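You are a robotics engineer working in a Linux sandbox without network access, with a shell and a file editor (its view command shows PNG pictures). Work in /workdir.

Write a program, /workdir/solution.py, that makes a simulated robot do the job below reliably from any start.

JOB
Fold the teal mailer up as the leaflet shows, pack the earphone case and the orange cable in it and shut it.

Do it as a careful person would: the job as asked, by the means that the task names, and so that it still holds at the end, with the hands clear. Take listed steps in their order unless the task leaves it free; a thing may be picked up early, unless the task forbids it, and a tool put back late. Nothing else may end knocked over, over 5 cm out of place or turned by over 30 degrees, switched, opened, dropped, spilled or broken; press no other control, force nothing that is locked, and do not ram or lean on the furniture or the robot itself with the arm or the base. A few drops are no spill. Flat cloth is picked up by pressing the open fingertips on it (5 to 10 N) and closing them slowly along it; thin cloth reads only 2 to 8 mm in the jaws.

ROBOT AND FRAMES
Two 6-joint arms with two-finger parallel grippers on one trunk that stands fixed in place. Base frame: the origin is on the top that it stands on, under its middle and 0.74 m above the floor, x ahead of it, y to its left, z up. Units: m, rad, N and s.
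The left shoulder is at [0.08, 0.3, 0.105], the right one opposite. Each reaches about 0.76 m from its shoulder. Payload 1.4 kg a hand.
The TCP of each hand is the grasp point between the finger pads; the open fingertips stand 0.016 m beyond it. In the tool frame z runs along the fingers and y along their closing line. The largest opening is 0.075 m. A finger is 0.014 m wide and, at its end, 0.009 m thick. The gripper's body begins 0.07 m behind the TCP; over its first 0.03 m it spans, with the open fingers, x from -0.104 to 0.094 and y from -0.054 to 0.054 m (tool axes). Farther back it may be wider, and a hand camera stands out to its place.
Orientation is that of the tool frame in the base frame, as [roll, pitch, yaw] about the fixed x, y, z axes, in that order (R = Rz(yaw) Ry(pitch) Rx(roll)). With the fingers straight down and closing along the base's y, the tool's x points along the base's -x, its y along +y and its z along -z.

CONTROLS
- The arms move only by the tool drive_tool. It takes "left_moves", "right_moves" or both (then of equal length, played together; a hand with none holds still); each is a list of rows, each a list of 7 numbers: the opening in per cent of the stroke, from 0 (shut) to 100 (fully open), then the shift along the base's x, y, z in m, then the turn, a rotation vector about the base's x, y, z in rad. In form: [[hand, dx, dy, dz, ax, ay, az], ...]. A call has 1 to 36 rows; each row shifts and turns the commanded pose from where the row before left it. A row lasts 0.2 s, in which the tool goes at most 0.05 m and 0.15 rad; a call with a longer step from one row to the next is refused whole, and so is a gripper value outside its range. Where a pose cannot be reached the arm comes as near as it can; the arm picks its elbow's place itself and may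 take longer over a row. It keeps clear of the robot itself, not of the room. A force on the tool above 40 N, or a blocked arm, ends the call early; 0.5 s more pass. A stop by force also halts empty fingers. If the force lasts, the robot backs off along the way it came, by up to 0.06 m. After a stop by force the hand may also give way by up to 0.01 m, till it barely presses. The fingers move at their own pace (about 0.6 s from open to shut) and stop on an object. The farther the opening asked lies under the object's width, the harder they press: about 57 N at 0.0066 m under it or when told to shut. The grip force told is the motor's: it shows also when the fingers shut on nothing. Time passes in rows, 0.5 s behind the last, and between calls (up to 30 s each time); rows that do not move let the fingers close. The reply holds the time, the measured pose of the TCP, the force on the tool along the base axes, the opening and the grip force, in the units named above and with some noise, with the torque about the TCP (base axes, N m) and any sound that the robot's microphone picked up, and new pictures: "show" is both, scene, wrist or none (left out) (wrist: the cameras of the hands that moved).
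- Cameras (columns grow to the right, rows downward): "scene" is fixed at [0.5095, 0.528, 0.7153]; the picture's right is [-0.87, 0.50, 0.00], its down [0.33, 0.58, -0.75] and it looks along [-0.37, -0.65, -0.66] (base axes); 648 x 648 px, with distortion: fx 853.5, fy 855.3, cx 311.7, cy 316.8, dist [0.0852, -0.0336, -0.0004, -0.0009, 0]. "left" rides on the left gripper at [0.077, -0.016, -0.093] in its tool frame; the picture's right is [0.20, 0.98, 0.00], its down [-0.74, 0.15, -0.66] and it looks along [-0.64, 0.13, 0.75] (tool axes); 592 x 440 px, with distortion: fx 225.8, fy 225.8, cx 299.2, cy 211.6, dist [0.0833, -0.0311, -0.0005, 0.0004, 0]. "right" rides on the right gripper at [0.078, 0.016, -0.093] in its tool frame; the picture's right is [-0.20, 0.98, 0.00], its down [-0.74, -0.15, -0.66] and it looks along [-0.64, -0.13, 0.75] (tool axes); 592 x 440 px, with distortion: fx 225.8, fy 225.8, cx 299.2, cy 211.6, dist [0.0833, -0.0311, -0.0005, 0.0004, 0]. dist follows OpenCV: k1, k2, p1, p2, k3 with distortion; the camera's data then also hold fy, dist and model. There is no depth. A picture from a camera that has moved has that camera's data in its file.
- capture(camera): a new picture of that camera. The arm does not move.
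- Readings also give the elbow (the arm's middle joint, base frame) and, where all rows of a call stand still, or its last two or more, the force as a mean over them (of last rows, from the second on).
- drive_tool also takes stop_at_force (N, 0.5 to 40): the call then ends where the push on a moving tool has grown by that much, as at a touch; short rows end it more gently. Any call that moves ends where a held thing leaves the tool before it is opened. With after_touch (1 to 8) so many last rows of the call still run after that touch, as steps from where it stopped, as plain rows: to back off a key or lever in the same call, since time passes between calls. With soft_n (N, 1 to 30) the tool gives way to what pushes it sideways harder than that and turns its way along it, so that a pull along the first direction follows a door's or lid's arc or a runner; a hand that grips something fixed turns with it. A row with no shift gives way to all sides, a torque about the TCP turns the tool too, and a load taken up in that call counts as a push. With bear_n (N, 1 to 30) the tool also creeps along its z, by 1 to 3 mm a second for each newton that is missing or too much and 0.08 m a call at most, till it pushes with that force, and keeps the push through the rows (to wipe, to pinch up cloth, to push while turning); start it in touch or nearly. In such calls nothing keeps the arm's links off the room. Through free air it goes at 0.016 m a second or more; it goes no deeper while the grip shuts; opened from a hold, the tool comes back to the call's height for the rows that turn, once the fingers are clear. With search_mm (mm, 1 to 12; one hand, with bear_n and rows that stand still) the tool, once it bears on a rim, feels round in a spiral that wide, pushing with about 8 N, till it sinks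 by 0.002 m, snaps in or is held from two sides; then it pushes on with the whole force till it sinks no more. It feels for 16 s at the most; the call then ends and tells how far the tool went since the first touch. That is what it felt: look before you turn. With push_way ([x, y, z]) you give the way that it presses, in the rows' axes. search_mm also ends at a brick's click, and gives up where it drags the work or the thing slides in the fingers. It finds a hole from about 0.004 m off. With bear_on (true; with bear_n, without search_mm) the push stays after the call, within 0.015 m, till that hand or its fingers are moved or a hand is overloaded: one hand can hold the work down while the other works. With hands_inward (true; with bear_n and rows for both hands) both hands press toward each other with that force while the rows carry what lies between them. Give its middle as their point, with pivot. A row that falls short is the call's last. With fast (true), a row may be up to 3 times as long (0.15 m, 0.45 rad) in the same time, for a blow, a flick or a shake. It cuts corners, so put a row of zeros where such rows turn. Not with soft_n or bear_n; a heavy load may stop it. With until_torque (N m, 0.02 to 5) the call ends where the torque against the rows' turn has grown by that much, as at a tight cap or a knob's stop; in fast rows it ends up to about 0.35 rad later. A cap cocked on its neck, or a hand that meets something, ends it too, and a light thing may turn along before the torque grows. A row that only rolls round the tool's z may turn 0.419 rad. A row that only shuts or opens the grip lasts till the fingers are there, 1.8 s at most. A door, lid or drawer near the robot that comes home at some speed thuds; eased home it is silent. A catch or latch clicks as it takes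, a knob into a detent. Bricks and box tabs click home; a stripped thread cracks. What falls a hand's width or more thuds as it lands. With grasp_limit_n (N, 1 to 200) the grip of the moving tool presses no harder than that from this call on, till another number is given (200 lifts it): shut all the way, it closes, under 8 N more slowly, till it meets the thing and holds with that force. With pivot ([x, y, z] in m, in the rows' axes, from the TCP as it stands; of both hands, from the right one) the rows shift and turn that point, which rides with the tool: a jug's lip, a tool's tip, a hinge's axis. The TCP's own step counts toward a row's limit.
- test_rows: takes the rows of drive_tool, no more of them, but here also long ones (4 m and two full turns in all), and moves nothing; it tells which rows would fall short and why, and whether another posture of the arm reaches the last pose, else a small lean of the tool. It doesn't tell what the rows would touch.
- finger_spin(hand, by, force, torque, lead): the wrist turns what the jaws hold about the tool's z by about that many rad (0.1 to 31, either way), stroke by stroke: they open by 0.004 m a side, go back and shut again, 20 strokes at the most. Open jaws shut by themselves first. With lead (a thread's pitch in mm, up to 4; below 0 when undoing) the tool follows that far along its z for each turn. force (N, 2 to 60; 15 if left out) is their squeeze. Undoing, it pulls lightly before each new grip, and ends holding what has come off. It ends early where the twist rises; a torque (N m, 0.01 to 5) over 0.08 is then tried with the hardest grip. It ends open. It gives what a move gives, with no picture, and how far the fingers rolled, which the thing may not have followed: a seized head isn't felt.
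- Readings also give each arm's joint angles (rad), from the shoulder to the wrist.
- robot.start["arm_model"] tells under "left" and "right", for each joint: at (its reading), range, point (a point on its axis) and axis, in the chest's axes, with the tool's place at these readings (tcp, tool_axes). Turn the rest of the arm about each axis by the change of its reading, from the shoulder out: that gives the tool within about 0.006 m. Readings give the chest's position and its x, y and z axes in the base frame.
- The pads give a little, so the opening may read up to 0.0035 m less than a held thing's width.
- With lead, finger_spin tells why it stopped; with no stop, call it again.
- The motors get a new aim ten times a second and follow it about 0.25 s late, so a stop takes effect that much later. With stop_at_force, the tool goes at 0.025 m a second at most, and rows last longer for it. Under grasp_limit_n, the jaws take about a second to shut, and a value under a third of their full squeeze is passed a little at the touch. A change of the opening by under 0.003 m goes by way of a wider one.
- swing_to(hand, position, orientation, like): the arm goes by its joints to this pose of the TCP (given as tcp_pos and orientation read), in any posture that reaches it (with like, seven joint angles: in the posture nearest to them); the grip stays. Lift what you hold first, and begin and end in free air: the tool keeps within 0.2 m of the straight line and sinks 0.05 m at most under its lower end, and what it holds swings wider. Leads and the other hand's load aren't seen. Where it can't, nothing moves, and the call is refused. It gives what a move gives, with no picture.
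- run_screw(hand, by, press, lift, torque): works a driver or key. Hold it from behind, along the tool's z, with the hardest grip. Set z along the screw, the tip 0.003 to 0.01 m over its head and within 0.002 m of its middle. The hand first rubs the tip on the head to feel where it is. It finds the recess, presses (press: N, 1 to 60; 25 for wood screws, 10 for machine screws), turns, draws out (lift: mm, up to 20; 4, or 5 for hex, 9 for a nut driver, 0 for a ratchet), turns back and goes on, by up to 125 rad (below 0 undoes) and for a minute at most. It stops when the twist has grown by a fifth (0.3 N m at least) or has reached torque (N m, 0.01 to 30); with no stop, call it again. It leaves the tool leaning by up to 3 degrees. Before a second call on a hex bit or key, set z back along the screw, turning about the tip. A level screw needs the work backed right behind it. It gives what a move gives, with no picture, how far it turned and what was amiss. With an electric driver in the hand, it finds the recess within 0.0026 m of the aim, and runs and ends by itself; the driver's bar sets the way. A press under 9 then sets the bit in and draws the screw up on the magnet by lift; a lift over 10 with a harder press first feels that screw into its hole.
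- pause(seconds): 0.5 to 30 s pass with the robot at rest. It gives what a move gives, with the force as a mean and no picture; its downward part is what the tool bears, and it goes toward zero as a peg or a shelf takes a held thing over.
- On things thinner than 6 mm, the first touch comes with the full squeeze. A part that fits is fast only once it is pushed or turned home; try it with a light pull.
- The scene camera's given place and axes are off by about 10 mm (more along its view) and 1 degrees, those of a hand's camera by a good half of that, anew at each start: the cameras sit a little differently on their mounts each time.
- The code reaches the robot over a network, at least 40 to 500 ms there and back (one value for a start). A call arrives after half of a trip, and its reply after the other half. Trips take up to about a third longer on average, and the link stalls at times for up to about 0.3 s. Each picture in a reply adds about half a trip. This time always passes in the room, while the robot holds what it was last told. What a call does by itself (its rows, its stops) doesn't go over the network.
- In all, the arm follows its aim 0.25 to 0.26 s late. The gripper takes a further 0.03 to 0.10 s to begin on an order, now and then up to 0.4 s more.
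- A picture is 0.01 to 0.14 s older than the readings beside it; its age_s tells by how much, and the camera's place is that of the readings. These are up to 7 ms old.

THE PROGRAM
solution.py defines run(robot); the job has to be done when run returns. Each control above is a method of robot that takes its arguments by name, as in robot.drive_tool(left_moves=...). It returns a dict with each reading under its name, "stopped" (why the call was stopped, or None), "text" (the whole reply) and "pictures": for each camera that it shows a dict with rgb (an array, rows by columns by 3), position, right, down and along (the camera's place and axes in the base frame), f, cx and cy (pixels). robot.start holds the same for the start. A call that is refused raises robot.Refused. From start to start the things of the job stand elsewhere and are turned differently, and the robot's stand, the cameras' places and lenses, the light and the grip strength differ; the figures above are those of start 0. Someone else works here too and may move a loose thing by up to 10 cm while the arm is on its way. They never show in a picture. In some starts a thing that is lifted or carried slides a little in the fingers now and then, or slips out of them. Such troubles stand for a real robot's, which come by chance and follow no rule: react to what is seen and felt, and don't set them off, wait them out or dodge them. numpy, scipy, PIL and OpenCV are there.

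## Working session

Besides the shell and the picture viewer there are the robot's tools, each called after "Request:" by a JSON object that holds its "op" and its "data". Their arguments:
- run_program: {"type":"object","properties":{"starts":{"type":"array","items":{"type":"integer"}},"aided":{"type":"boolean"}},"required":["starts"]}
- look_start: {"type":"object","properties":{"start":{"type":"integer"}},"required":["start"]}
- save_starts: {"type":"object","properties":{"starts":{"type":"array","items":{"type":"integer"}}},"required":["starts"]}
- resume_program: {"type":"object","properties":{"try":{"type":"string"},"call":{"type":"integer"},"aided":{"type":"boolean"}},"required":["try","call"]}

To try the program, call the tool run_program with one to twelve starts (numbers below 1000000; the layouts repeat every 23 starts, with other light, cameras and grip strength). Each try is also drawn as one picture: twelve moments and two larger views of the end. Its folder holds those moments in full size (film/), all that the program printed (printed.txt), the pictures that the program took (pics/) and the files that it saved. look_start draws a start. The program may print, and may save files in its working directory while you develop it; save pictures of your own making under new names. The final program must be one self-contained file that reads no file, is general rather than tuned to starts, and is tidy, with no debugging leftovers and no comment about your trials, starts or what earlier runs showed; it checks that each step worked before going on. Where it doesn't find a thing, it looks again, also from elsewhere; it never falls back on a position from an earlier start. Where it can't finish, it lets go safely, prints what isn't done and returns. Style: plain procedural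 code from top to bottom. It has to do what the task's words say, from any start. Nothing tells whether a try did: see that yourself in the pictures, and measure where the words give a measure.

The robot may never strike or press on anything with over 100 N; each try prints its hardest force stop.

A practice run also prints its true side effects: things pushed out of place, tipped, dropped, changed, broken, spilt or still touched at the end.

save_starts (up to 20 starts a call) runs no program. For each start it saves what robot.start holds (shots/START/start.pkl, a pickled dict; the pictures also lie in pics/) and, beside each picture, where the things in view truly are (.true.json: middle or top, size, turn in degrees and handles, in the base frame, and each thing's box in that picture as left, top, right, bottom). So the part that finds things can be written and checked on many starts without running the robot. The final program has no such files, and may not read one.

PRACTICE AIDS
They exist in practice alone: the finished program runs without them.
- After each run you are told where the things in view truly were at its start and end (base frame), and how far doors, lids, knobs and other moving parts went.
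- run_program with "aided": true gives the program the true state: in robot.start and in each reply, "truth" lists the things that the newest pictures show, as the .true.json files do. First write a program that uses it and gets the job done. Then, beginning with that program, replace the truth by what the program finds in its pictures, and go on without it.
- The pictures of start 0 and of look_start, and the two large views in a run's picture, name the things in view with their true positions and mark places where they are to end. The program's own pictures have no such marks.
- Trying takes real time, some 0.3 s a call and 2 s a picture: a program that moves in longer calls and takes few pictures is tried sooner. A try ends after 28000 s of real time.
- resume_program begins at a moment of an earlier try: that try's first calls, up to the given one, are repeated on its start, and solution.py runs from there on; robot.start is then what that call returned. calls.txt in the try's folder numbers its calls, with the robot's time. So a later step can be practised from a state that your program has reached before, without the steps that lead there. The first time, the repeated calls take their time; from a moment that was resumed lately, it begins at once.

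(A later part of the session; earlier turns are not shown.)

```bash
cd /workdir; ls; ls src dev; wc -l src/*; cat src/a_core.py
```

```text
__pycache__
dev
pics
runs
shots
solution.py
src
start0
dev:
chk.py
col.pkl
col2.pkl
crop.py
dry.py
e1.py
e2.py
e3.py
e4.py
e5.py
e6.py
e7.py
e8.py
e9.py
ed.py
fitcol.py
fitcol2.py
fitcol3.py
geo.py
geo0.py
lib.py
m.py
mk.py
mk.sh
off.py
p1.py
p10.py
p2.py
p3.py
p4.py
p5.py
p6.py
p7.py
p8.py
p9.py
pr.sh
rect.py
sheet.py
shim.py
spheres.pkl
tl.py
top.py
truth.py
v0.py

src:
a_core.py
b_vision.py
c_find.py
d_steps.py
e_close.py
y_run.py
  301 src/a_core.py
  214 src/b_vision.py
   64 src/c_find.py
  414 src/d_steps.py
  142 src/e_close.py
    9 src/y_run.py
 1144 total
"""Fold the teal mailer, pack the earphone case and the orange cable in it, and shut it.

Units are mm, degrees and N; only joint angles are in rad. A side s is 1 for the left and
-1 for the right. The mailer's frame has its origin under the middle of the bottom panel,
u toward the front wall, v to the left and z up. Poses are written for the left hand and
mirrored for the right one.
"""
import cv2
import numpy as np
from scipy.spatial.transform import Rotation

NAME = {1: 'left', -1: 'right', 0: 'scene'}
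JOINTS = [0, 1, 3, 4, 5, 6]                      # the six joints among the seven readings
STIFFNESS = np.array([80, 80, 80, 10, 10, 10.])  # of the joints, N m per rad
TIP = 18                                         # from the TCP to the shut fingertips
OPEN = 75
DOWN = np.diag([-1., 1., -1.])
X, Y, Z = np.eye(3)
S = {}                                           # all that is known of the robot and the work


class Trouble(Exception):
    """A step did not work out."""


# ---------------------------------------------------------------- geometry

def turn(axis, degrees):
    return Rotation.from_rotvec(np.radians(degrees) * np.asarray(axis, float)).as_matrix()


def frame(rotation, origin):
    out = np.eye(4)
    out[:3, :3], out[:3, 3] = rotation, origin
    return out


def carried(frames, points):
    """The points as moved by one 4x4 frame, or each by its own."""
    return np.einsum('...ij,...j->...i', frames[..., :3, :3], points) + frames[..., :3, 3]


def turn_between(a, b):
    return Rotation.from_matrix(b[:3, :3] @ a[:3, :3].T).as_rotvec()


def linkage(points, axes, parents, angles, root=np.eye(4)):
    """The frames of hinged parts at these angles (rad), and the twist of each hinge."""
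    frames = np.tile(np.eye(4), (len(axes), 1, 1))
    frames[:, :3, :3] = Rotation.from_rotvec(axes * angles[:, None]).as_matrix()
    frames[:, :3, 3] = points - carried(frames, points)
    for i, parent in enumerate(parents):
        frames[i] = (frames[parent] if parent >= 0 else root) @ frames[i]
    axes = np.einsum('kij,kj->ki', frames[:, :3, :3], axes)
    return frames, np.c_[np.cross(carried(frames, points), axes), axes]


# ---------------------------------------------------------------- the mailer's blank

def cut_blank():
    """(name, side) -> (parent, hinge point, hinge axis, outline) of each panel, lying flat."""
    def oblong(u0, u1, v0, v1):
        return [(u0, v0), (u1, v0), (u1, v1), (u0, v1)]

    def both_sides(half):
        return half + [(u, -v) for u, v in half[::-1] if v]

    panels = {
        ('bottom', 0): (None, (0, 0), Z, oblong(-56.5, 56.5, -93.3, 93.3)),
        ('front', 0): (('bottom', 0), (56.5, 0), -Y,
                       both_sides([(56.5, 90), (118.7, 90), (118.7, 11), (111, 8), (108, 0)])),
        ('back', 0): (('bottom', 0), (-56.5, 0), Y, oblong(-119.2, -56.5, -90, 90)),
        ('lid', 0): (('back', 0), (-119.2, 0), Y, oblong(-229.1, -119.2, -82, 82)),
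        ('tuck', 0): (('lid', 0), (-229.1, 0), Y,
                      both_sides([(-229.1, 77), (-268, 76), (-280, 71), (-285, 58)]))}
    ear = [(58.5, 90), (116, 90), (114.5, 118), (101, 142), (62.5, 142), (58.5, 138)]
    wing = [(-121, 82), (-124, 95), (-131, 108), (-146, 123), (-168, 135), (-203, 135), (-222, 82)]
    for s in (1, -1):
        for name, parent, hinge, outline in (
                ('front ear', ('front', 0), 90, ear),
                ('back ear', ('back', 0), 90, [(-u, v) for u, v in ear]),
                ('outer', ('bottom', 0), 93.3, oblong(-57, 57, 93.3, 156.3)),
                ('top', ('outer', s), 156.3, oblong(-53.5, 53.5, 156.3, 163.2)),
                ('inner', ('top', s), 163.2, [(-53, 163.2), (53, 163.2), (50, 224), (-50, 224)]),
                ('wing', ('lid', 0), 82, wing)):
            panels[name, s] = (parent, (0, s * hinge), s * X, [(u, s * v) for u, v in outline])
    return panels


CARD = 3.0
PANELS = cut_blank()
KEYS = list(PANELS)
PARENTS = [KEYS.index(p[0]) if p[0] else -1 for p in PANELS.values()]
HINGE_POINTS = np.array([(*p[1], CARD / 2) for p in PANELS.values()])
HINGE_AXES = np.array([p[2] for p in PANELS.values()])


def index(name, s=1):
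    return KEYS.index((name, 0) if (name, 0) in PANELS else (name, s))


def mailer_frame(place):
    return frame(turn(Z, place[2]), (place[0], place[1], 0))


def folded(angles, place=(0, 0, 0)):
    return linkage(HINGE_POINTS, HINGE_AXES, PARENTS, np.radians(angles), mailer_frame(place))


def on(panel, u, v, off=0, **angles):
    """Where the blank's point (u, v), off outside the panel, lies once the creases stand at
    these angles; and the way that folds the panel further."""
    all_angles = np.zeros(len(KEYS))
    for name, angle in angles.items():
        all_angles[index(name.replace('_', ' '))] = angle
    part = folded(all_angles)[0][index(panel)]
    return carried(part, np.array([u, v, -off], float)), part[:3, 2]


# ---------------------------------------------------------------- the arms

def begin(robot):
    S.clear()
    S.update(robot=robot, reply=robot.start, arm={}, sent={}, goal={}, posture={}, heard='',
             errors={s: np.zeros(12) for s in NAME})
    chest = np.array(robot.start['chest position'])
    for s in (1, -1):
        model = robot.start['arm_model'][NAME[s]]
        axes = np.array(model['axis'])[JOINTS]
        tool = Rotation.from_matrix(np.array(model['tool_axes']).T).as_matrix()
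        S['arm'][s] = dict(at=np.array(model['at'])[JOINTS], limits=np.array(model['range'])[JOINTS],
                           points=1000 * (np.array(model['point'])[JOINTS] + chest),
                           axes=axes / np.linalg.norm(axes, axis=1)[:, None],
                           tips=frame(tool, 1000 * (model['tcp'] + chest) + TIP * tool[:, 2]))
        S['sent'][s] = read_tcp(s)
        take_stock(s)


def forward(s, q):
    """The frame of the fingertips at joint angles q, the joints' twists and the links' frames."""
    arm = S['arm'][s]
    links, twists = linkage(arm['points'], arm['axes'], range(-1, 5), q - arm['at'])
    return links[-1] @ arm['tips'], twists, links


def inverse(s, pose, q):
    """Joint angles near q that reach the pose; at a joint's limit the place goes before the turn."""
    low, high = (S['arm'][s]['limits'] + [0.02, -0.02]).T + joint_errors(s)
    for _ in range(40):
        tips, twists, _ = forward(s, q)
        miss = np.r_[pose[:3, 3] - tips[:3, 3], 40 * turn_between(tips, pose)]
        slopes = np.c_[twists[:, :3] + np.cross(twists[:, 3:], tips[:3, 3]), 40 * twists[:, 3:]]
        for _ in range(2):
            step = np.linalg.solve(slopes @ slopes.T + np.eye(6), slopes @ miss)
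            slopes[((q <= low) & (step < 0)) | ((q >= high) & (step > 0))] = 0
        q = np.clip(q + step * min(1, 0.3 / (np.abs(step).max() + 1e-9)), low, high)
        if np.abs(step).max() < 5e-4:
            break
    return q


def joint_errors(s):
    """By how much the joints truly stand beyond their readings, as the cameras have shown."""
    return np.radians(S['errors'][s][:6])


def read_joints(s):
    return np.array(S['reply'][NAME[s] + '_joint angles'])[JOINTS]


def read_tcp(s):
    return frame(Rotation.from_euler('xyz', S['reply'][NAME[s] + '_orientation']).as_matrix(),
                 1000 * np.array(S['reply'][NAME[s] + '_tcp_pos']))


def read_width(s):
    return 1000 * S['reply'][NAME[s] + '_gripper_width']


def fingertips(s):
    return forward(s, read_joints(s) + joint_errors(s))[0]


def take_stock(s):
    """Make the hand's goal the pose in which it stands."""
    S['posture'][s] = read_joints(s) + joint_errors(s)
    S['goal'][s] = (fingertips(s), min(OPEN, read_width(s)), np.zeros(3))


def command(s, q, force):
    """The TCP pose to ask for so that the soft joints stand at q while the fingertips push."""
    tips, twists, _ = forward(s, q)
    torque = twists @ np.r_[force, np.cross(tips[:3, 3], force)] / 1000
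    asked = np.clip(q + torque / STIFFNESS - joint_errors(s), *(S['arm'][s]['limits'] + [0.015, -0.015]).T)
    return forward(s, asked)[0] @ frame(np.eye(3), -TIP * Z)


def blend(a, b, share):
    rotation = Rotation.from_rotvec(share * turn_between(a, b)).as_matrix() @ a[:3, :3]
    return frame(rotation, a[:3, 3] + share * (b[:3, 3] - a[:3, 3]))


def plan(steps, speed):
    """One entry a row: side -> (TCP pose to ask for, opening)."""
    path = []
    for step in steps:
        hands = [s for s in (1, -1) if s in step]
        rows = step.get('rows', 1)
        for s in hands:
            (a, _, push_a), (b, _, push_b) = S['goal'][s], step[s]
            way = np.linalg.norm(b[:3, 3] - a[:3, 3] + 2.5 * (push_b - push_a))
            rows = max(rows, way / step.get('speed', speed), np.linalg.norm(turn_between(a, b)) / 0.13)
        rows = int(np.ceil(rows))
        for share in np.arange(1, rows + 1) / rows:
            path.append({})
            for s in hands:
                (a, _, push_a), (b, width, push_b) = S['goal'][s], step[s]
                S['posture'][s] = inverse(s, blend(a, b, share), S['posture'][s])
                path[-1][s] = command(s, S['posture'][s], push_a + share * (push_b - push_a)), width
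        S['goal'].update({s: step[s] for s in hands})
    return path


def send(path, hands, options):
    """Drive as much of the path as fits into one call; returns the entry that each row serves."""
    rows, serves = {s: [] for s in hands}, []
    for i, entry in enumerate(path):
        shift = {s: np.r_[(entry[s][0][:3, 3] - S['sent'][s][:3, 3]) / 1000,
                          turn_between(S['sent'][s], entry[s][0])] for s in hands}
        longest = 0.048 if i else 0.02
        n = 1 + int(max(max(np.linalg.norm(d[:3]) / longest, np.linalg.norm(d[3:]) / 0.148)
                        for d in shift.values()))
        if len(serves) + n > 36:
            break
        serves += [i] * n
        for s in hands:
            rows[s] += [[float(entry[s][1]) / OPEN * 100, *map(float, shift[s] / n)]] * n
            S['sent'][s] = entry[s][0]
    if not serves:
        raise Trouble('a hand is far from where it should be')
    S['reply'] = S['robot'].drive_tool(**{NAME[s] + '_moves': rows[s] for s in hands}, **options)
    S['heard'] += S['reply'].get('heard') or ''
    return serves


def move(*steps, speed=40, **options):
    """Lead the hands through the steps, at most speed mm a row.

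    A step maps sides to goals, and may give its own 'speed' or a least number of 'rows'."""
    entry = {s: (S['sent'][s], S['goal'][s][1]) for s in (1, -1)}
    hands = [s for s in (1, -1) if any(s in step for step in steps)]
    path = [entry := entry | row for row in plan(steps, speed)]
    S['heard'], setbacks = '', 0
    while path:
        serves = send(path, hands, options)
        stopped = S['reply']['stopped']
        short = [line for line in S['reply']['text'].split('\n') if 'out of reach' in line]
        if not stopped and not short:
            path = path[serves[-1] + 1:]
            continue
        hands = [1, -1] if stopped else hands
        S['sent'].update({s: read_tcp(s) for s in hands})
        setbacks += 1
        why = stopped or short[0]
        if setbacks > 5 or (stopped and 'held thing' not in stopped):
            for s in hands:
                take_stock(s)
            raise Trouble(why)
        row = int(''.join(c for c in why.split('row ')[1].split()[0] if c.isdigit()))
        path = path[serves[min(row, len(serves)) - 1] + (not stopped):]


def wait(seconds):
    S['reply'] = S['robot'].pause(seconds=seconds)


def lean(toward, tilt, yaw):
    """Fingers down at this yaw, then tilted so that the wrist goes toward that compass angle."""
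    return turn(turn(Z, toward) @ Y, tilt) @ turn(Z, yaw) @ DOWN


def goal(s, point, rotation, width=0):
    """A step that puts the fingertips at a point of the base frame."""
    return {s: (frame(rotation, point), width, np.zeros(3))}


def at(s, point, rotation, width=0, pad=0, push=(0, 0, 0)):
    """A step in the mailer's frame: the spot pad aside from the middle between the fingertips
    goes to the point and pushes there."""
    mirror, mailer = np.diag([1, s, 1, 1]), mailer_frame(S['place'])
    pose = frame(rotation, np.asarray(point) - pad * rotation[:, 1])
    force = (mailer @ mirror)[:3, :3] @ push
    return {s: (mailer @ mirror @ pose @ mirror, float(np.clip(width, 0, OPEN)), force)}


def slow(step, speed):
    return step | {'speed': speed}


def lasting(step, rows):
    return step | {'rows': rows}
```

```bash
cd /workdir; cat src/d_steps.py
```

```text
# ---------------------------------------------------------------- poses and moves that the steps share

def both(pose, *args):
    return pose(1, *args) | pose(-1, *args)


def watch(s):
    return at(s, (20, 165, 125), lean(90, 15, -90), OPEN)


def ready(s, width=0):
    return at(s, (0, 200, 100), lean(90, 45, -50), width)


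def along_wall(s, point, tilt, pitch, gap, width=None, push=(0, 0, 0)):
    """Jaws across a side wall; the inner pad's tip goes to the point while they are gap apart."""
    return at(s, point, turn(X, -tilt) @ turn(Y, pitch) @ DOWN, gap if width is None else width, -gap / 2, push)


def spring(stiffness, degrees, arm):
    """The force that holds a crease of this stiffness (N m per rad) at an angle, at this arm."""
    return 1000 * stiffness * np.radians(0.46 * degrees + 5) * np.clip(degrees / 20, 0, 1) / arm


def press_down(pose, force, above=25):
    """Hold the card to the table; pose(z, force) gives the hand."""
    move(pose(above), slow(pose(2), 8), slow(pose(2, force), 8))


def push_home(s, step):
    """Push ever harder, until the fingertips have come to the step's goal."""
    pose, width, push = step[s]
    for share in (0.4, 0.7, 1, 1.3, 1.6):
        move(step | {s: (pose, width, share * push)}, speed=12)
        if (pose[:3, 3] - fingertips(s)[:3, 3]) @ push < 2 * np.linalg.norm(push):
            break


def shutting(pose):
    """Steps that shut the jaws gently; pose(width) gives the hand."""
    return [lasting(pose(34), 2)] + [pose(width) for width in (27, 21, 16, 11, 7, 4, 0, 0)]


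def carry(target, hands, parts=5):
    """Slide the mailer to a new place; hands() gives the poses that hold it."""
    start, steps = S['place'], []
    for share in np.arange(1, parts + 1) / parts:
        S['place'] = start + share * (np.array(target) - start)
        steps.append(hands())
    move(*steps, speed=10)


def front_grip(s, width=0, z=22, v=45, u=57.5, force=0, against=0):
    return at(s, (u, v, z), lean(82, 37, -90), width, push=(-against, 0, -force))


def grip_front(s):
    move(front_grip(s, OPEN, 95, 90), front_grip(s, OPEN, 85), slow(front_grip(s, OPEN), 20),
         *shutting(lambda width: front_grip(s, width)))


def release_front(s):
    move(slow(front_grip(s), 12), *[front_grip(s, width) for width in (8, 15, 22, 30)],
         front_grip(s, 30, 90), front_grip(s, 30, 100, 130, 40))


# ---------------------------------------------------------------- getting ready

def calibrate(postures, views):
    """Learn the errors of the joints and cameras from views of the flat blank."""
    for posture in postures:
        move(posture)
        views = views + take(1, -1)
    search(views[:3], S['place'], (15, 15, 6), (15, 15, 6))
    if fit(views, np.zeros(len(KEYS)), (45, 35, 25, 18, 12, 8, 5, 4, 4), learn=True) < 0.7:
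        raise Trouble('the views of the flat mailer do not agree')
    S['edge'] = table_edge(views)
    S['views'] = views
    for s in (1, -1):
        take_stock(s)


def find_blank():
    forget_errors()
    S.update(place=np.array([250., 0, 0]), angles=np.zeros(len(KEYS)))
    move(both(lambda s: at(s, (0, 290, 150), lean(90, 5, -80), OPEN)))
    views = take(1, -1, 0)
    search(views, (220, -40, 0), (120, 220, 56), (20, 20, 8))
    found = S['place']
    S['place'] = np.array([max(found[0], 250), np.clip(found[1], -130, 100), 0])
    postures = [both(lambda s: at(s, (0, 160, 110), lean(90, 10, -70), OPEN)),
                both(lambda s: at(s, (10, 150, 90), lean(90, 35, -40), OPEN)),
                both(lambda s: at(s, (-10, 110, 100), DOWN, OPEN))]
    S['place'] = found
    calibrate(postures, views)


def find(thing):
    """Where the thing lies; the hands look round for it if need be."""
    seen = spot(thing, S['views'])
    for x, y in ((260, 290), (260, 420), (240, 180), (300, 500)):
        if seen is not None and seen[3] > 0.45:
            break
        move(*[goal(s, (x, s * y, 140), lean(90 * s, 5, -70 * s), OPEN) for s in (1, -1)])
        seen = spot(thing, take(1, -1, 0))
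    if seen is None:
        raise Trouble(f'the {thing} is not in sight')
    return seen


def reachable(s, steps):
    """Whether the hand can take these poses without meeting its limits or the robot."""
    rows, q, last = [], S['posture'][s], S['sent'][s]
    for step in steps:
        pose = step[s][0]
        q = inverse(s, pose, q)
        tips, asked = forward(s, q)[0], command(s, q, np.zeros(3))
        if np.linalg.norm(tips[:3, 3] - pose[:3, 3]) > 2 or np.linalg.norm(turn_between(tips, pose)) > 0.05:
            return False
        rows.append([100., *map(float, (asked[:3, 3] - last[:3, 3]) / 1000), *map(float, turn_between(last, asked))])
        last = asked
    return 'every row is in reach' in S['robot'].test_rows(**{NAME[s] + '_moves': rows})['text']


def pick_up(thing, s, grips):
    """Take the thing with hand s. A grip is (the hand's turn against the thing's length, the yaw
    that the hand should be near). Returns the grip's turn and the hand's rotation."""
    seen = find(thing)
    for _ in range(4):
        for (against, near), tilt in ((grip, tilt) for grip in grips for tilt in (0, 12, 25, 38)):
            yaw = (seen[2] + against - near + 90) % 180 - 90 + near
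            rotation = lean(yaw, tilt, yaw)
            over = lambda z, width=OPEN: goal(s, (*(seen[:2] + (z - 10) * np.tan(np.radians(tilt / 2)) * turn(Z, yaw)[:2, 0]), z), rotation, width)
            if reachable(s, [over(70), over(35), over(4)]):
                break
        else:
            raise Trouble(f'the {thing} cannot be reached')
        move(over(70))
        last, S['views'] = seen, take(s)
        seen = find(thing)
        if np.hypot(*(seen - last)[:2]) < 6 and abs((seen[2] - last[2] + 90) % 180 - 90) < 8:
            break
    move(over(30), slow(over(4), 10))
    move(lasting(over(4, 0), 5), grasp_limit_n=30)
    move(over(70, 0), speed=20)
    if not holds(thing, s):
        move(lasting(over(70), 3), grasp_limit_n=200)
        S['views'] = take(s)
        raise Trouble(f'the {thing} is not in the hand')
    return against, rotation


def holds(thing, s):
    return read_width(s) > 0.35 * SIZES[thing][1]


def park_case():
    """Set the case down where the mailer does not pass and the left hand can take it later."""
    x, y, yaw, _ = find('earphone case')
    if y < 0 or (x > 190 and y > 275 and abs(yaw % 180 - 90) < 30):
        return
    against, rotation = pick_up('earphone case', 1, [(0, -60), (90, 0)])
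    facing = -rotation[:, 0]
    rotation = turn(Z, against - 80 - np.degrees(np.arctan2(facing[1], facing[0]))) @ rotation
    over = lambda z, width=0: goal(1, (232, 295, z), rotation, width)
    move(over(70), over(20), slow(over(3), 8), speed=30)
    move(lasting(over(3, OPEN), 4), slow(over(70, OPEN), 20), grasp_limit_n=200)


def drag(target):
    """Take the flat blank by the rims of its front ears and slide it."""
    beside = lambda v, z: both(lambda s: at(s, (82, v, z), DOWN))
    move(beside(168, 70), beside(168, 25), slow(beside(168, -4), 8), slow(beside(132, -4), 10))
    carry(target, lambda: beside(132, -4))
    move(beside(170, -4), beside(170, 60), speed=20)


def bring_to_edge():
    """Lay the blank so that its front wall sticks out over the table's edge."""
    drag((S['edge'] - 22, 32, 0))
    move(both(lambda s: at(s, (0, 170, 110), lean(90, 10, -80), OPEN)))
    views = take(1, -1, 0)
    search(views, S['place'], (100, 100, 24), (20, 20, 8))
    calibrate([both(lambda s: at(s, (-40, 110, 110), DOWN, OPEN)),
               both(lambda s: along_wall(s, (0, 110, 70), 30, 22, 50)),
               both(lambda s: at(s, (-30, 200, 70), lean(90, 50, -30), OPEN)),
               both(lambda s: at(s, (0, 150, 60), lean(90, 37, -90), OPEN)),
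               both(ready, OPEN)], views)
    move(both(watch))


# ---------------------------------------------------------------- the front and back walls

def raise_back():
    """Tip the blank on the table's edge, slip a finger under the lid's wing and swing the lid over."""
    def lever(z):
        return at(1, (104, 60, z), lean(150, 15, -30))

    def anchor(u, v):
        return lambda z, force=0: at(1, (u, v, z), lean(88, 54, 0), push=(0, 0, -force))

    def finger(point, tilt, roll, push=(0, 0, 0), toward=90):
        return at(-1, point, lean(toward, tilt, toward - 90 + roll), OPEN, 37, push)

    def lift(degrees, arm, v, tilt, roll, off, stiffness=0.5, toward=90):
        point, way = on('back', -56.5 - arm, v, off, back=degrees)
        return finger(point, tilt, roll, way * spring(stiffness, degrees, arm), toward)

    middle, aside = anchor(8, 60), anchor(14, 112)
    move(lever(70) | ready(-1, OPEN), lever(25) | finger((-90, 165, 70), 30, 0),
         finger((-160, 155, 35), 62, 10), finger((-168, 155, 12), 66, 10))
    move(lever(-19), speed=6)
    move(finger((-170, 105, 12), 66, 10), speed=15)
    move(slow(lever(25), 8), middle(45))
    press_down(middle, 25)
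    move(lift(20, 112, 98, 66, 20, 4), lift(40, 110, 95, 66, 38, 1), lift(62, 108, 92, 66, 55, -2),
         lift(85, 105, 90, 66, 68, -5), lift(105, 102, 88, 66, 75, -8), lift(85, 105, 90, 66, 68, -5, 0.3),
         lift(62, 108, 90, 66, 55, -2, 0), lift(50, 108, 88, 66, 48, 2, 0), speed=15)
    move(slow(middle(4), 15), middle(16), aside(16))
    press_down(aside, 25, 16)
    move(lift(62, 108, 84, 66, 55, -2, 0.2), lift(85, 105, 80, 66, 68, -5), lift(105, 102, 74, 66, 75, -8),
         lift(122, 100, 70, 64, 78, -9), lift(138, 98, 70, 60, 80, -10), lift(152, 98, 70, 56, 80, -10), speed=15)
    move(lift(122, 100, 72, 64, 78, -5, 0.2), lift(100, 102, 76, 66, 75, -2, 0), lift(85, 105, 80, 66, 68, 3, 0),
         lift(76, 108, 95, 66, 65, 10, 0, 92), lift(76, 108, 170, 66, 65, 10, 0, 95), speed=12)
    move(finger((-20, 210, 100), 40, 30, toward=92), slow(aside(4), 15), aside(30), both(ready), both(watch))
    look(back=72, wing=6)


def raise_front():
    def anchor(z, force=0):
        return at(1, (-15, -15, z), lean(92, 30, -90), push=(0, 0, -force))

    def fold(degrees, toward, tilt, arm, off, stiffness=0.45):
        point, way = on('front', 56.5 + arm, 35, off, front=degrees)
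        return at(-1, point, lean(toward, tilt, 0), push=way * spring(stiffness, degrees, arm))

    move(at(-1, (100, 150, 70), lean(100, 35, 0)) | at(1, (30, 100, 40), lean(92, 42, -45)),
         at(1, (10, 40, 30), lean(92, 33, -82)), at(-1, (138, 50, 20), lean(88, 62, 0)) | anchor(25))
    press_down(anchor, 22)
    move(at(-1, (136, 35, -28), lean(88, 62, 0)), at(-1, (110, 35, -28), lean(74, 64, 0)), speed=20)
    move(fold(0, 74, 64, 54, 20), fold(30, 75, 64, 52, 12), fold(60, 75, 62, 50, 8), fold(90, 72, 58, 50, 8),
         fold(115, 72, 54, 48, 8), fold(135, 75, 50, 48, 7), fold(155, 77, 48, 50, 6, 0.5), speed=12)
    push_home(-1, fold(164, 77, 48, 50, 4, 0.8))
    wait(10)
    move(fold(135, 80, 47, 48, 9, 0), fold(110, 80, 47, 48, 11, 0), fold(85, 80, 47, 48, 13, 0),
         fold(80, 80, 47, 95, 13, 0), speed=15)
    move(slow(anchor(4), 15), anchor(40), at(1, (0, 60, 85), lean(90, 34, -85)),
         at(1, (0, 150, 95), lean(90, 45, -50)) | at(-1, (20, 200, 100), lean(95, 45, -30)), both(watch))
    look(front=94, front_ear=-15)


def set_back():
    """Bend the back wall far over by itself, so that it stays upright."""
    def anchor(z, force=0, v=122):
        return at(1, (-2, v, z), lean(90, 54, 0), push=(0, 0, -force))

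    def fold(degrees, toward, tilt, off, stiffness=0.45):
        point, way = on('back', -104.5, 60, off, back=degrees)
        return at(-1, point, lean(toward, tilt, -90), push=way * spring(stiffness, degrees, 48))

    move(both(ready), anchor(70, v=150) | at(-1, (-85, 200, 70), lean(125, 58, -70)),
         anchor(25) | at(-1, (-98, 165, 42), lean(148, 62, -90)))
    press_down(anchor, 24)
    move(at(-1, (-98, 60, 42), lean(150, 62, -90)), speed=25)
    move(fold(72, 150, 62, 8, 0), fold(90, 145, 56, 8, 0.1), fold(108, 140, 48, 8, 0.2), fold(125, 135, 38, 7, 0.3),
         fold(140, 130, 30, 6), fold(155, 125, 25, 5, 0.55), fold(172, 122, 22, 5, 0.6), speed=12)
    wait(10)
    move(fold(135, 130, 32, 7, 0), fold(110, 140, 48, 9, 0), fold(85, 145, 56, 11, 0),
         at(-1, (-88, 60, 46), lean(145, 58, -90)), speed=15)
    move(at(-1, (-88, 170, 48), lean(140, 58, -90)), at(-1, (-40, 210, 100), lean(100, 45, -50)), speed=25)
    move(slow(anchor(4), 15), anchor(30), both(ready), both(watch))
    look(back=94, back_ear=-10, lid=-8)


def nudge_back(s):
    """Push the back wall upright again, while the other hand holds the front wall."""
    def fold(degrees, toward, tilt, off, force=0):
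        point, way = on('back', -104.5, 60, off, back=degrees)
        return at(s, point, lean(toward, tilt, -90), push=force * way) | front_grip(-s, against=0.7 * force)

    move(ready(s), at(s, (-85, 200, 70), lean(125, 58, -70)), at(s, (-98, 165, 42), lean(148, 62, -90)))
    move(at(s, (-98, 60, 42), lean(150, 62, -90)), slow(fold(80, 150, 60, 8), 12), slow(fold(91, 146, 56, 7, 3), 10), speed=25)
    wait(3)
    move(fold(85, 146, 56, 11), at(s, (-88, 60, 46), lean(145, 58, -90)), speed=15)
    move(at(s, (-88, 170, 48), lean(140, 58, -90)), at(s, (-40, 210, 100), lean(100, 45, -50)), speed=25)


# ---------------------------------------------------------------- the ears

def fold_back_ear(s):
    def fold(degrees, off=8, stiffness=0.08, back=86):
        point, way = on('back ear', -72.5, 128, off, back=back, back_ear=degrees)
        return at(s, point, lean(90, 55, -10), push=way * spring(stiffness, degrees, 38))

    move(at(s, (-30, 200, 70), lean(90, 50, -30)), at(s, (-106, 175, 24), lean(90, 55, -10)),
         at(s, (-106, 124, 18), lean(90, 55, -10)))
    move(fold(-35, 14), fold(-10, 12), fold(25, 11), fold(60), fold(90), fold(115), fold(138), speed=12)
    push_home(s, fold(164, 2, 0.1, 80))
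    wait(8)
    move(fold(140, 8, 0), fold(115, 8, 0), fold(90, 14, 0), at(s, (-20, 160, 50), lean(90, 55, -10)), speed=20)


def fold_front_ear(s):
    def finger(point, push=(0, 0, 0)):
        return at(s, point, lean(90, 39, -90), push=push)

    def fold(degrees, off=9, stiffness=0.07):
        point, way = on('front ear', 78.5, 130, off, front=89, front_ear=degrees)
        return finger(point, way * spring(stiffness, degrees, 40))

    move(at(s, (10, 165, 90), lean(90, 48, -50)), finger((50, 150, 90)), finger((100, 130, 85)), finger((100, 127, 22)))
    move(fold(-10, 12), fold(25), fold(60), fold(90), fold(115), fold(135), speed=12)
    push_home(s, fold(150, 7))
    wait(7)
    move(fold(135, 9, 0), fold(115, 9, 0), fold(90, 14, 0), finger((15, 130, 40)), speed=20)
    move(finger((15, 160, 100)))


def fold_ears(s):
    grip_front(-s)
    move(ready(s))
    fold_back_ear(s)
    fold_front_ear(s)
    if s < 0:
        nudge_back(s)
    release_front(-s)
    move(both(watch))
    look(side=s, back=85, back_ear=92, front_ear=92)


# ---------------------------------------------------------------- the side walls

def raise_side(s):
    """Tip the mailer to get a finger under the side flap, stand its outer wall up and bend the rest inward."""
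    def finger(v, z):
        return at(s, (12, v, z), lean(90, 58, 0))

    def tipped(degrees):
        rotation = turn(X, -degrees)
        return at(-s, rotation @ [57.5, 45 - 94.5, 22] + 94.5 * Y, rotation @ lean(82, 37, -90))

    def lift(outer, bend, arm, off, tilt, pitch, force, width=0):
        point, way = on('inner', 0, 163.2 + arm, off, outer=outer, top=0.6 * bend, inner=0.4 * bend)
        return along_wall(s, point, tilt, pitch, width, push=way * force)

    grip_front(-s)
    carry((min(320, S['edge'] - 35), 18 * s, 0), lambda: front_grip(-s) | at(s, (0, 220, 100), lean(95, 48, -35)))
    look()
    move(finger(245, 50), lasting(slow(finger(245, 15) | tipped(10), 12), 8), slow(finger(200, 15), 12))
    move(lasting(front_grip(-s), 5), front_grip(-s, force=14), speed=8)
    move(lift(25, 6, 34, 16, 58, 5, 0), lift(45, 8, 32, 10, 58, 10, 1), lift(65, 10, 34, 7, 60, 14, 1), speed=12)
    carry((min(297, S['edge'] - 50), 25 * s, 12 * s), lambda: lift(65, 10, 34, 7, 60, 14, 1) | front_grip(-s), 8)
    look(side=s, outer=62, top=5, inner=5)
    move(front_grip(-s, force=14) | lift(70, 10, 37, 6, 60, 20, 1), lasting(lift(75, 10, 39, 5, 60, 22, 1, OPEN), 4),
         lift(90, 14, 42, 3, 60, 24, 1.5, OPEN), speed=12)
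    move(curl(s, 35, 25, 56, 25, (0, -2, -1), gap=72), curl(s, 55, 42, 48, 26, (0, -2, -2), slack=2),
         curl(s, 72, 55, 40, 28, (0, -1, -3)), curl(s, 87, 63, 33, 29, (0, -1, -4)), speed=12)
    release_front(-s)
    move(watch(-s))
    look(side=s, outer=90, top=82, inner=12)


def curl(s, bend, top, tilt, pitch, push, arm=42, u=-4, gap=None, slack=0):
    """The inner pad bends the inner wall, in all by bend, while the outer pad backs the outer wall."""
    point = on('inner', u, 163.2 + arm, outer=90, top=top, inner=bend - top)[0]
    across, slant = 94.8 + slack - point[1], np.radians(tilt)
    if gap is None:
        gap = across / np.cos(slant) if tilt > 0 else across * np.cos(slant) - (65 - point[2]) * np.sin(slant)
    return lasting(along_wall(s, point, tilt, pitch, min(gap, OPEN), push=push), 2)


def latch_side(s):
    """Roll the inner wall down over the ears and press its tabs into their slots."""
    def clamp(force):
        return along_wall(s, (-11, 85, 35), -4, 20, 14, 0, (0, 0, -force))

    def on_top(z, force=0):
        return along_wall(s, (0, 87, z), 0, 17, 0, push=(0, 0, -force))

    move(curl(s, 96, 72, 24, 28, (0, 0, -5), 42, -6), curl(s, 108, 88, 14, 26, (0, 0, -6), 40, -8))
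    move(curl(s, 120, 95, 7, 24, (0, 0, -7), 38, -10), curl(s, 134, 100, 2, 22, (0, 0, -7), 36, -11))
    move(curl(s, 148, 100, -2, 20, (0, 0, -7), 34, -11), curl(s, 158, 100, -4, 20, (0, 0, -7), 33, -11))
    move(lasting(clamp(7), 6))
    for squeeze in (14, 10, 7, 5):
        move(lasting(clamp(22), 3), speed=8, grasp_limit_n=squeeze)
        if 'click' in S['heard']:
            break
    move(clamp(2), speed=12)
    pose = fingertips(s)
    away = mailer_frame(S['place'])[:3, :3]
    move(lasting(goal(s, pose[:3, 3], pose[:3, :3], 38), 3),
         goal(s, pose[:3, 3] + away @ [10, 5 * s, 45], turn(away[:, 0], -10 * s) @ pose[:3, :3], 38),
         speed=15, grasp_limit_n=200)
    move(watch(s))
    look(side=s, outer=90, top=82, inner=98, back_ear=90, front_ear=90)
    move(lasting(on_top(80), 4), slow(on_top(68), 10), slow(on_top(66, 18), 8))
    move(on_top(66, 28), speed=8)
    move(slow(on_top(70), 15), along_wall(s, (15, 95, 85), 10, 12, 0), watch(s))
    look(side=s, top=88, inner=92)


def roll_side(s):
    raise_side(s)
    latch_side(s)


def centre():
    grip_front(1)
    carry((min(305, S['edge'] - 50), 0, 0), lambda: front_grip(1) | watch(-1))
    release_front(1)
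    move(both(watch))
    look()
```

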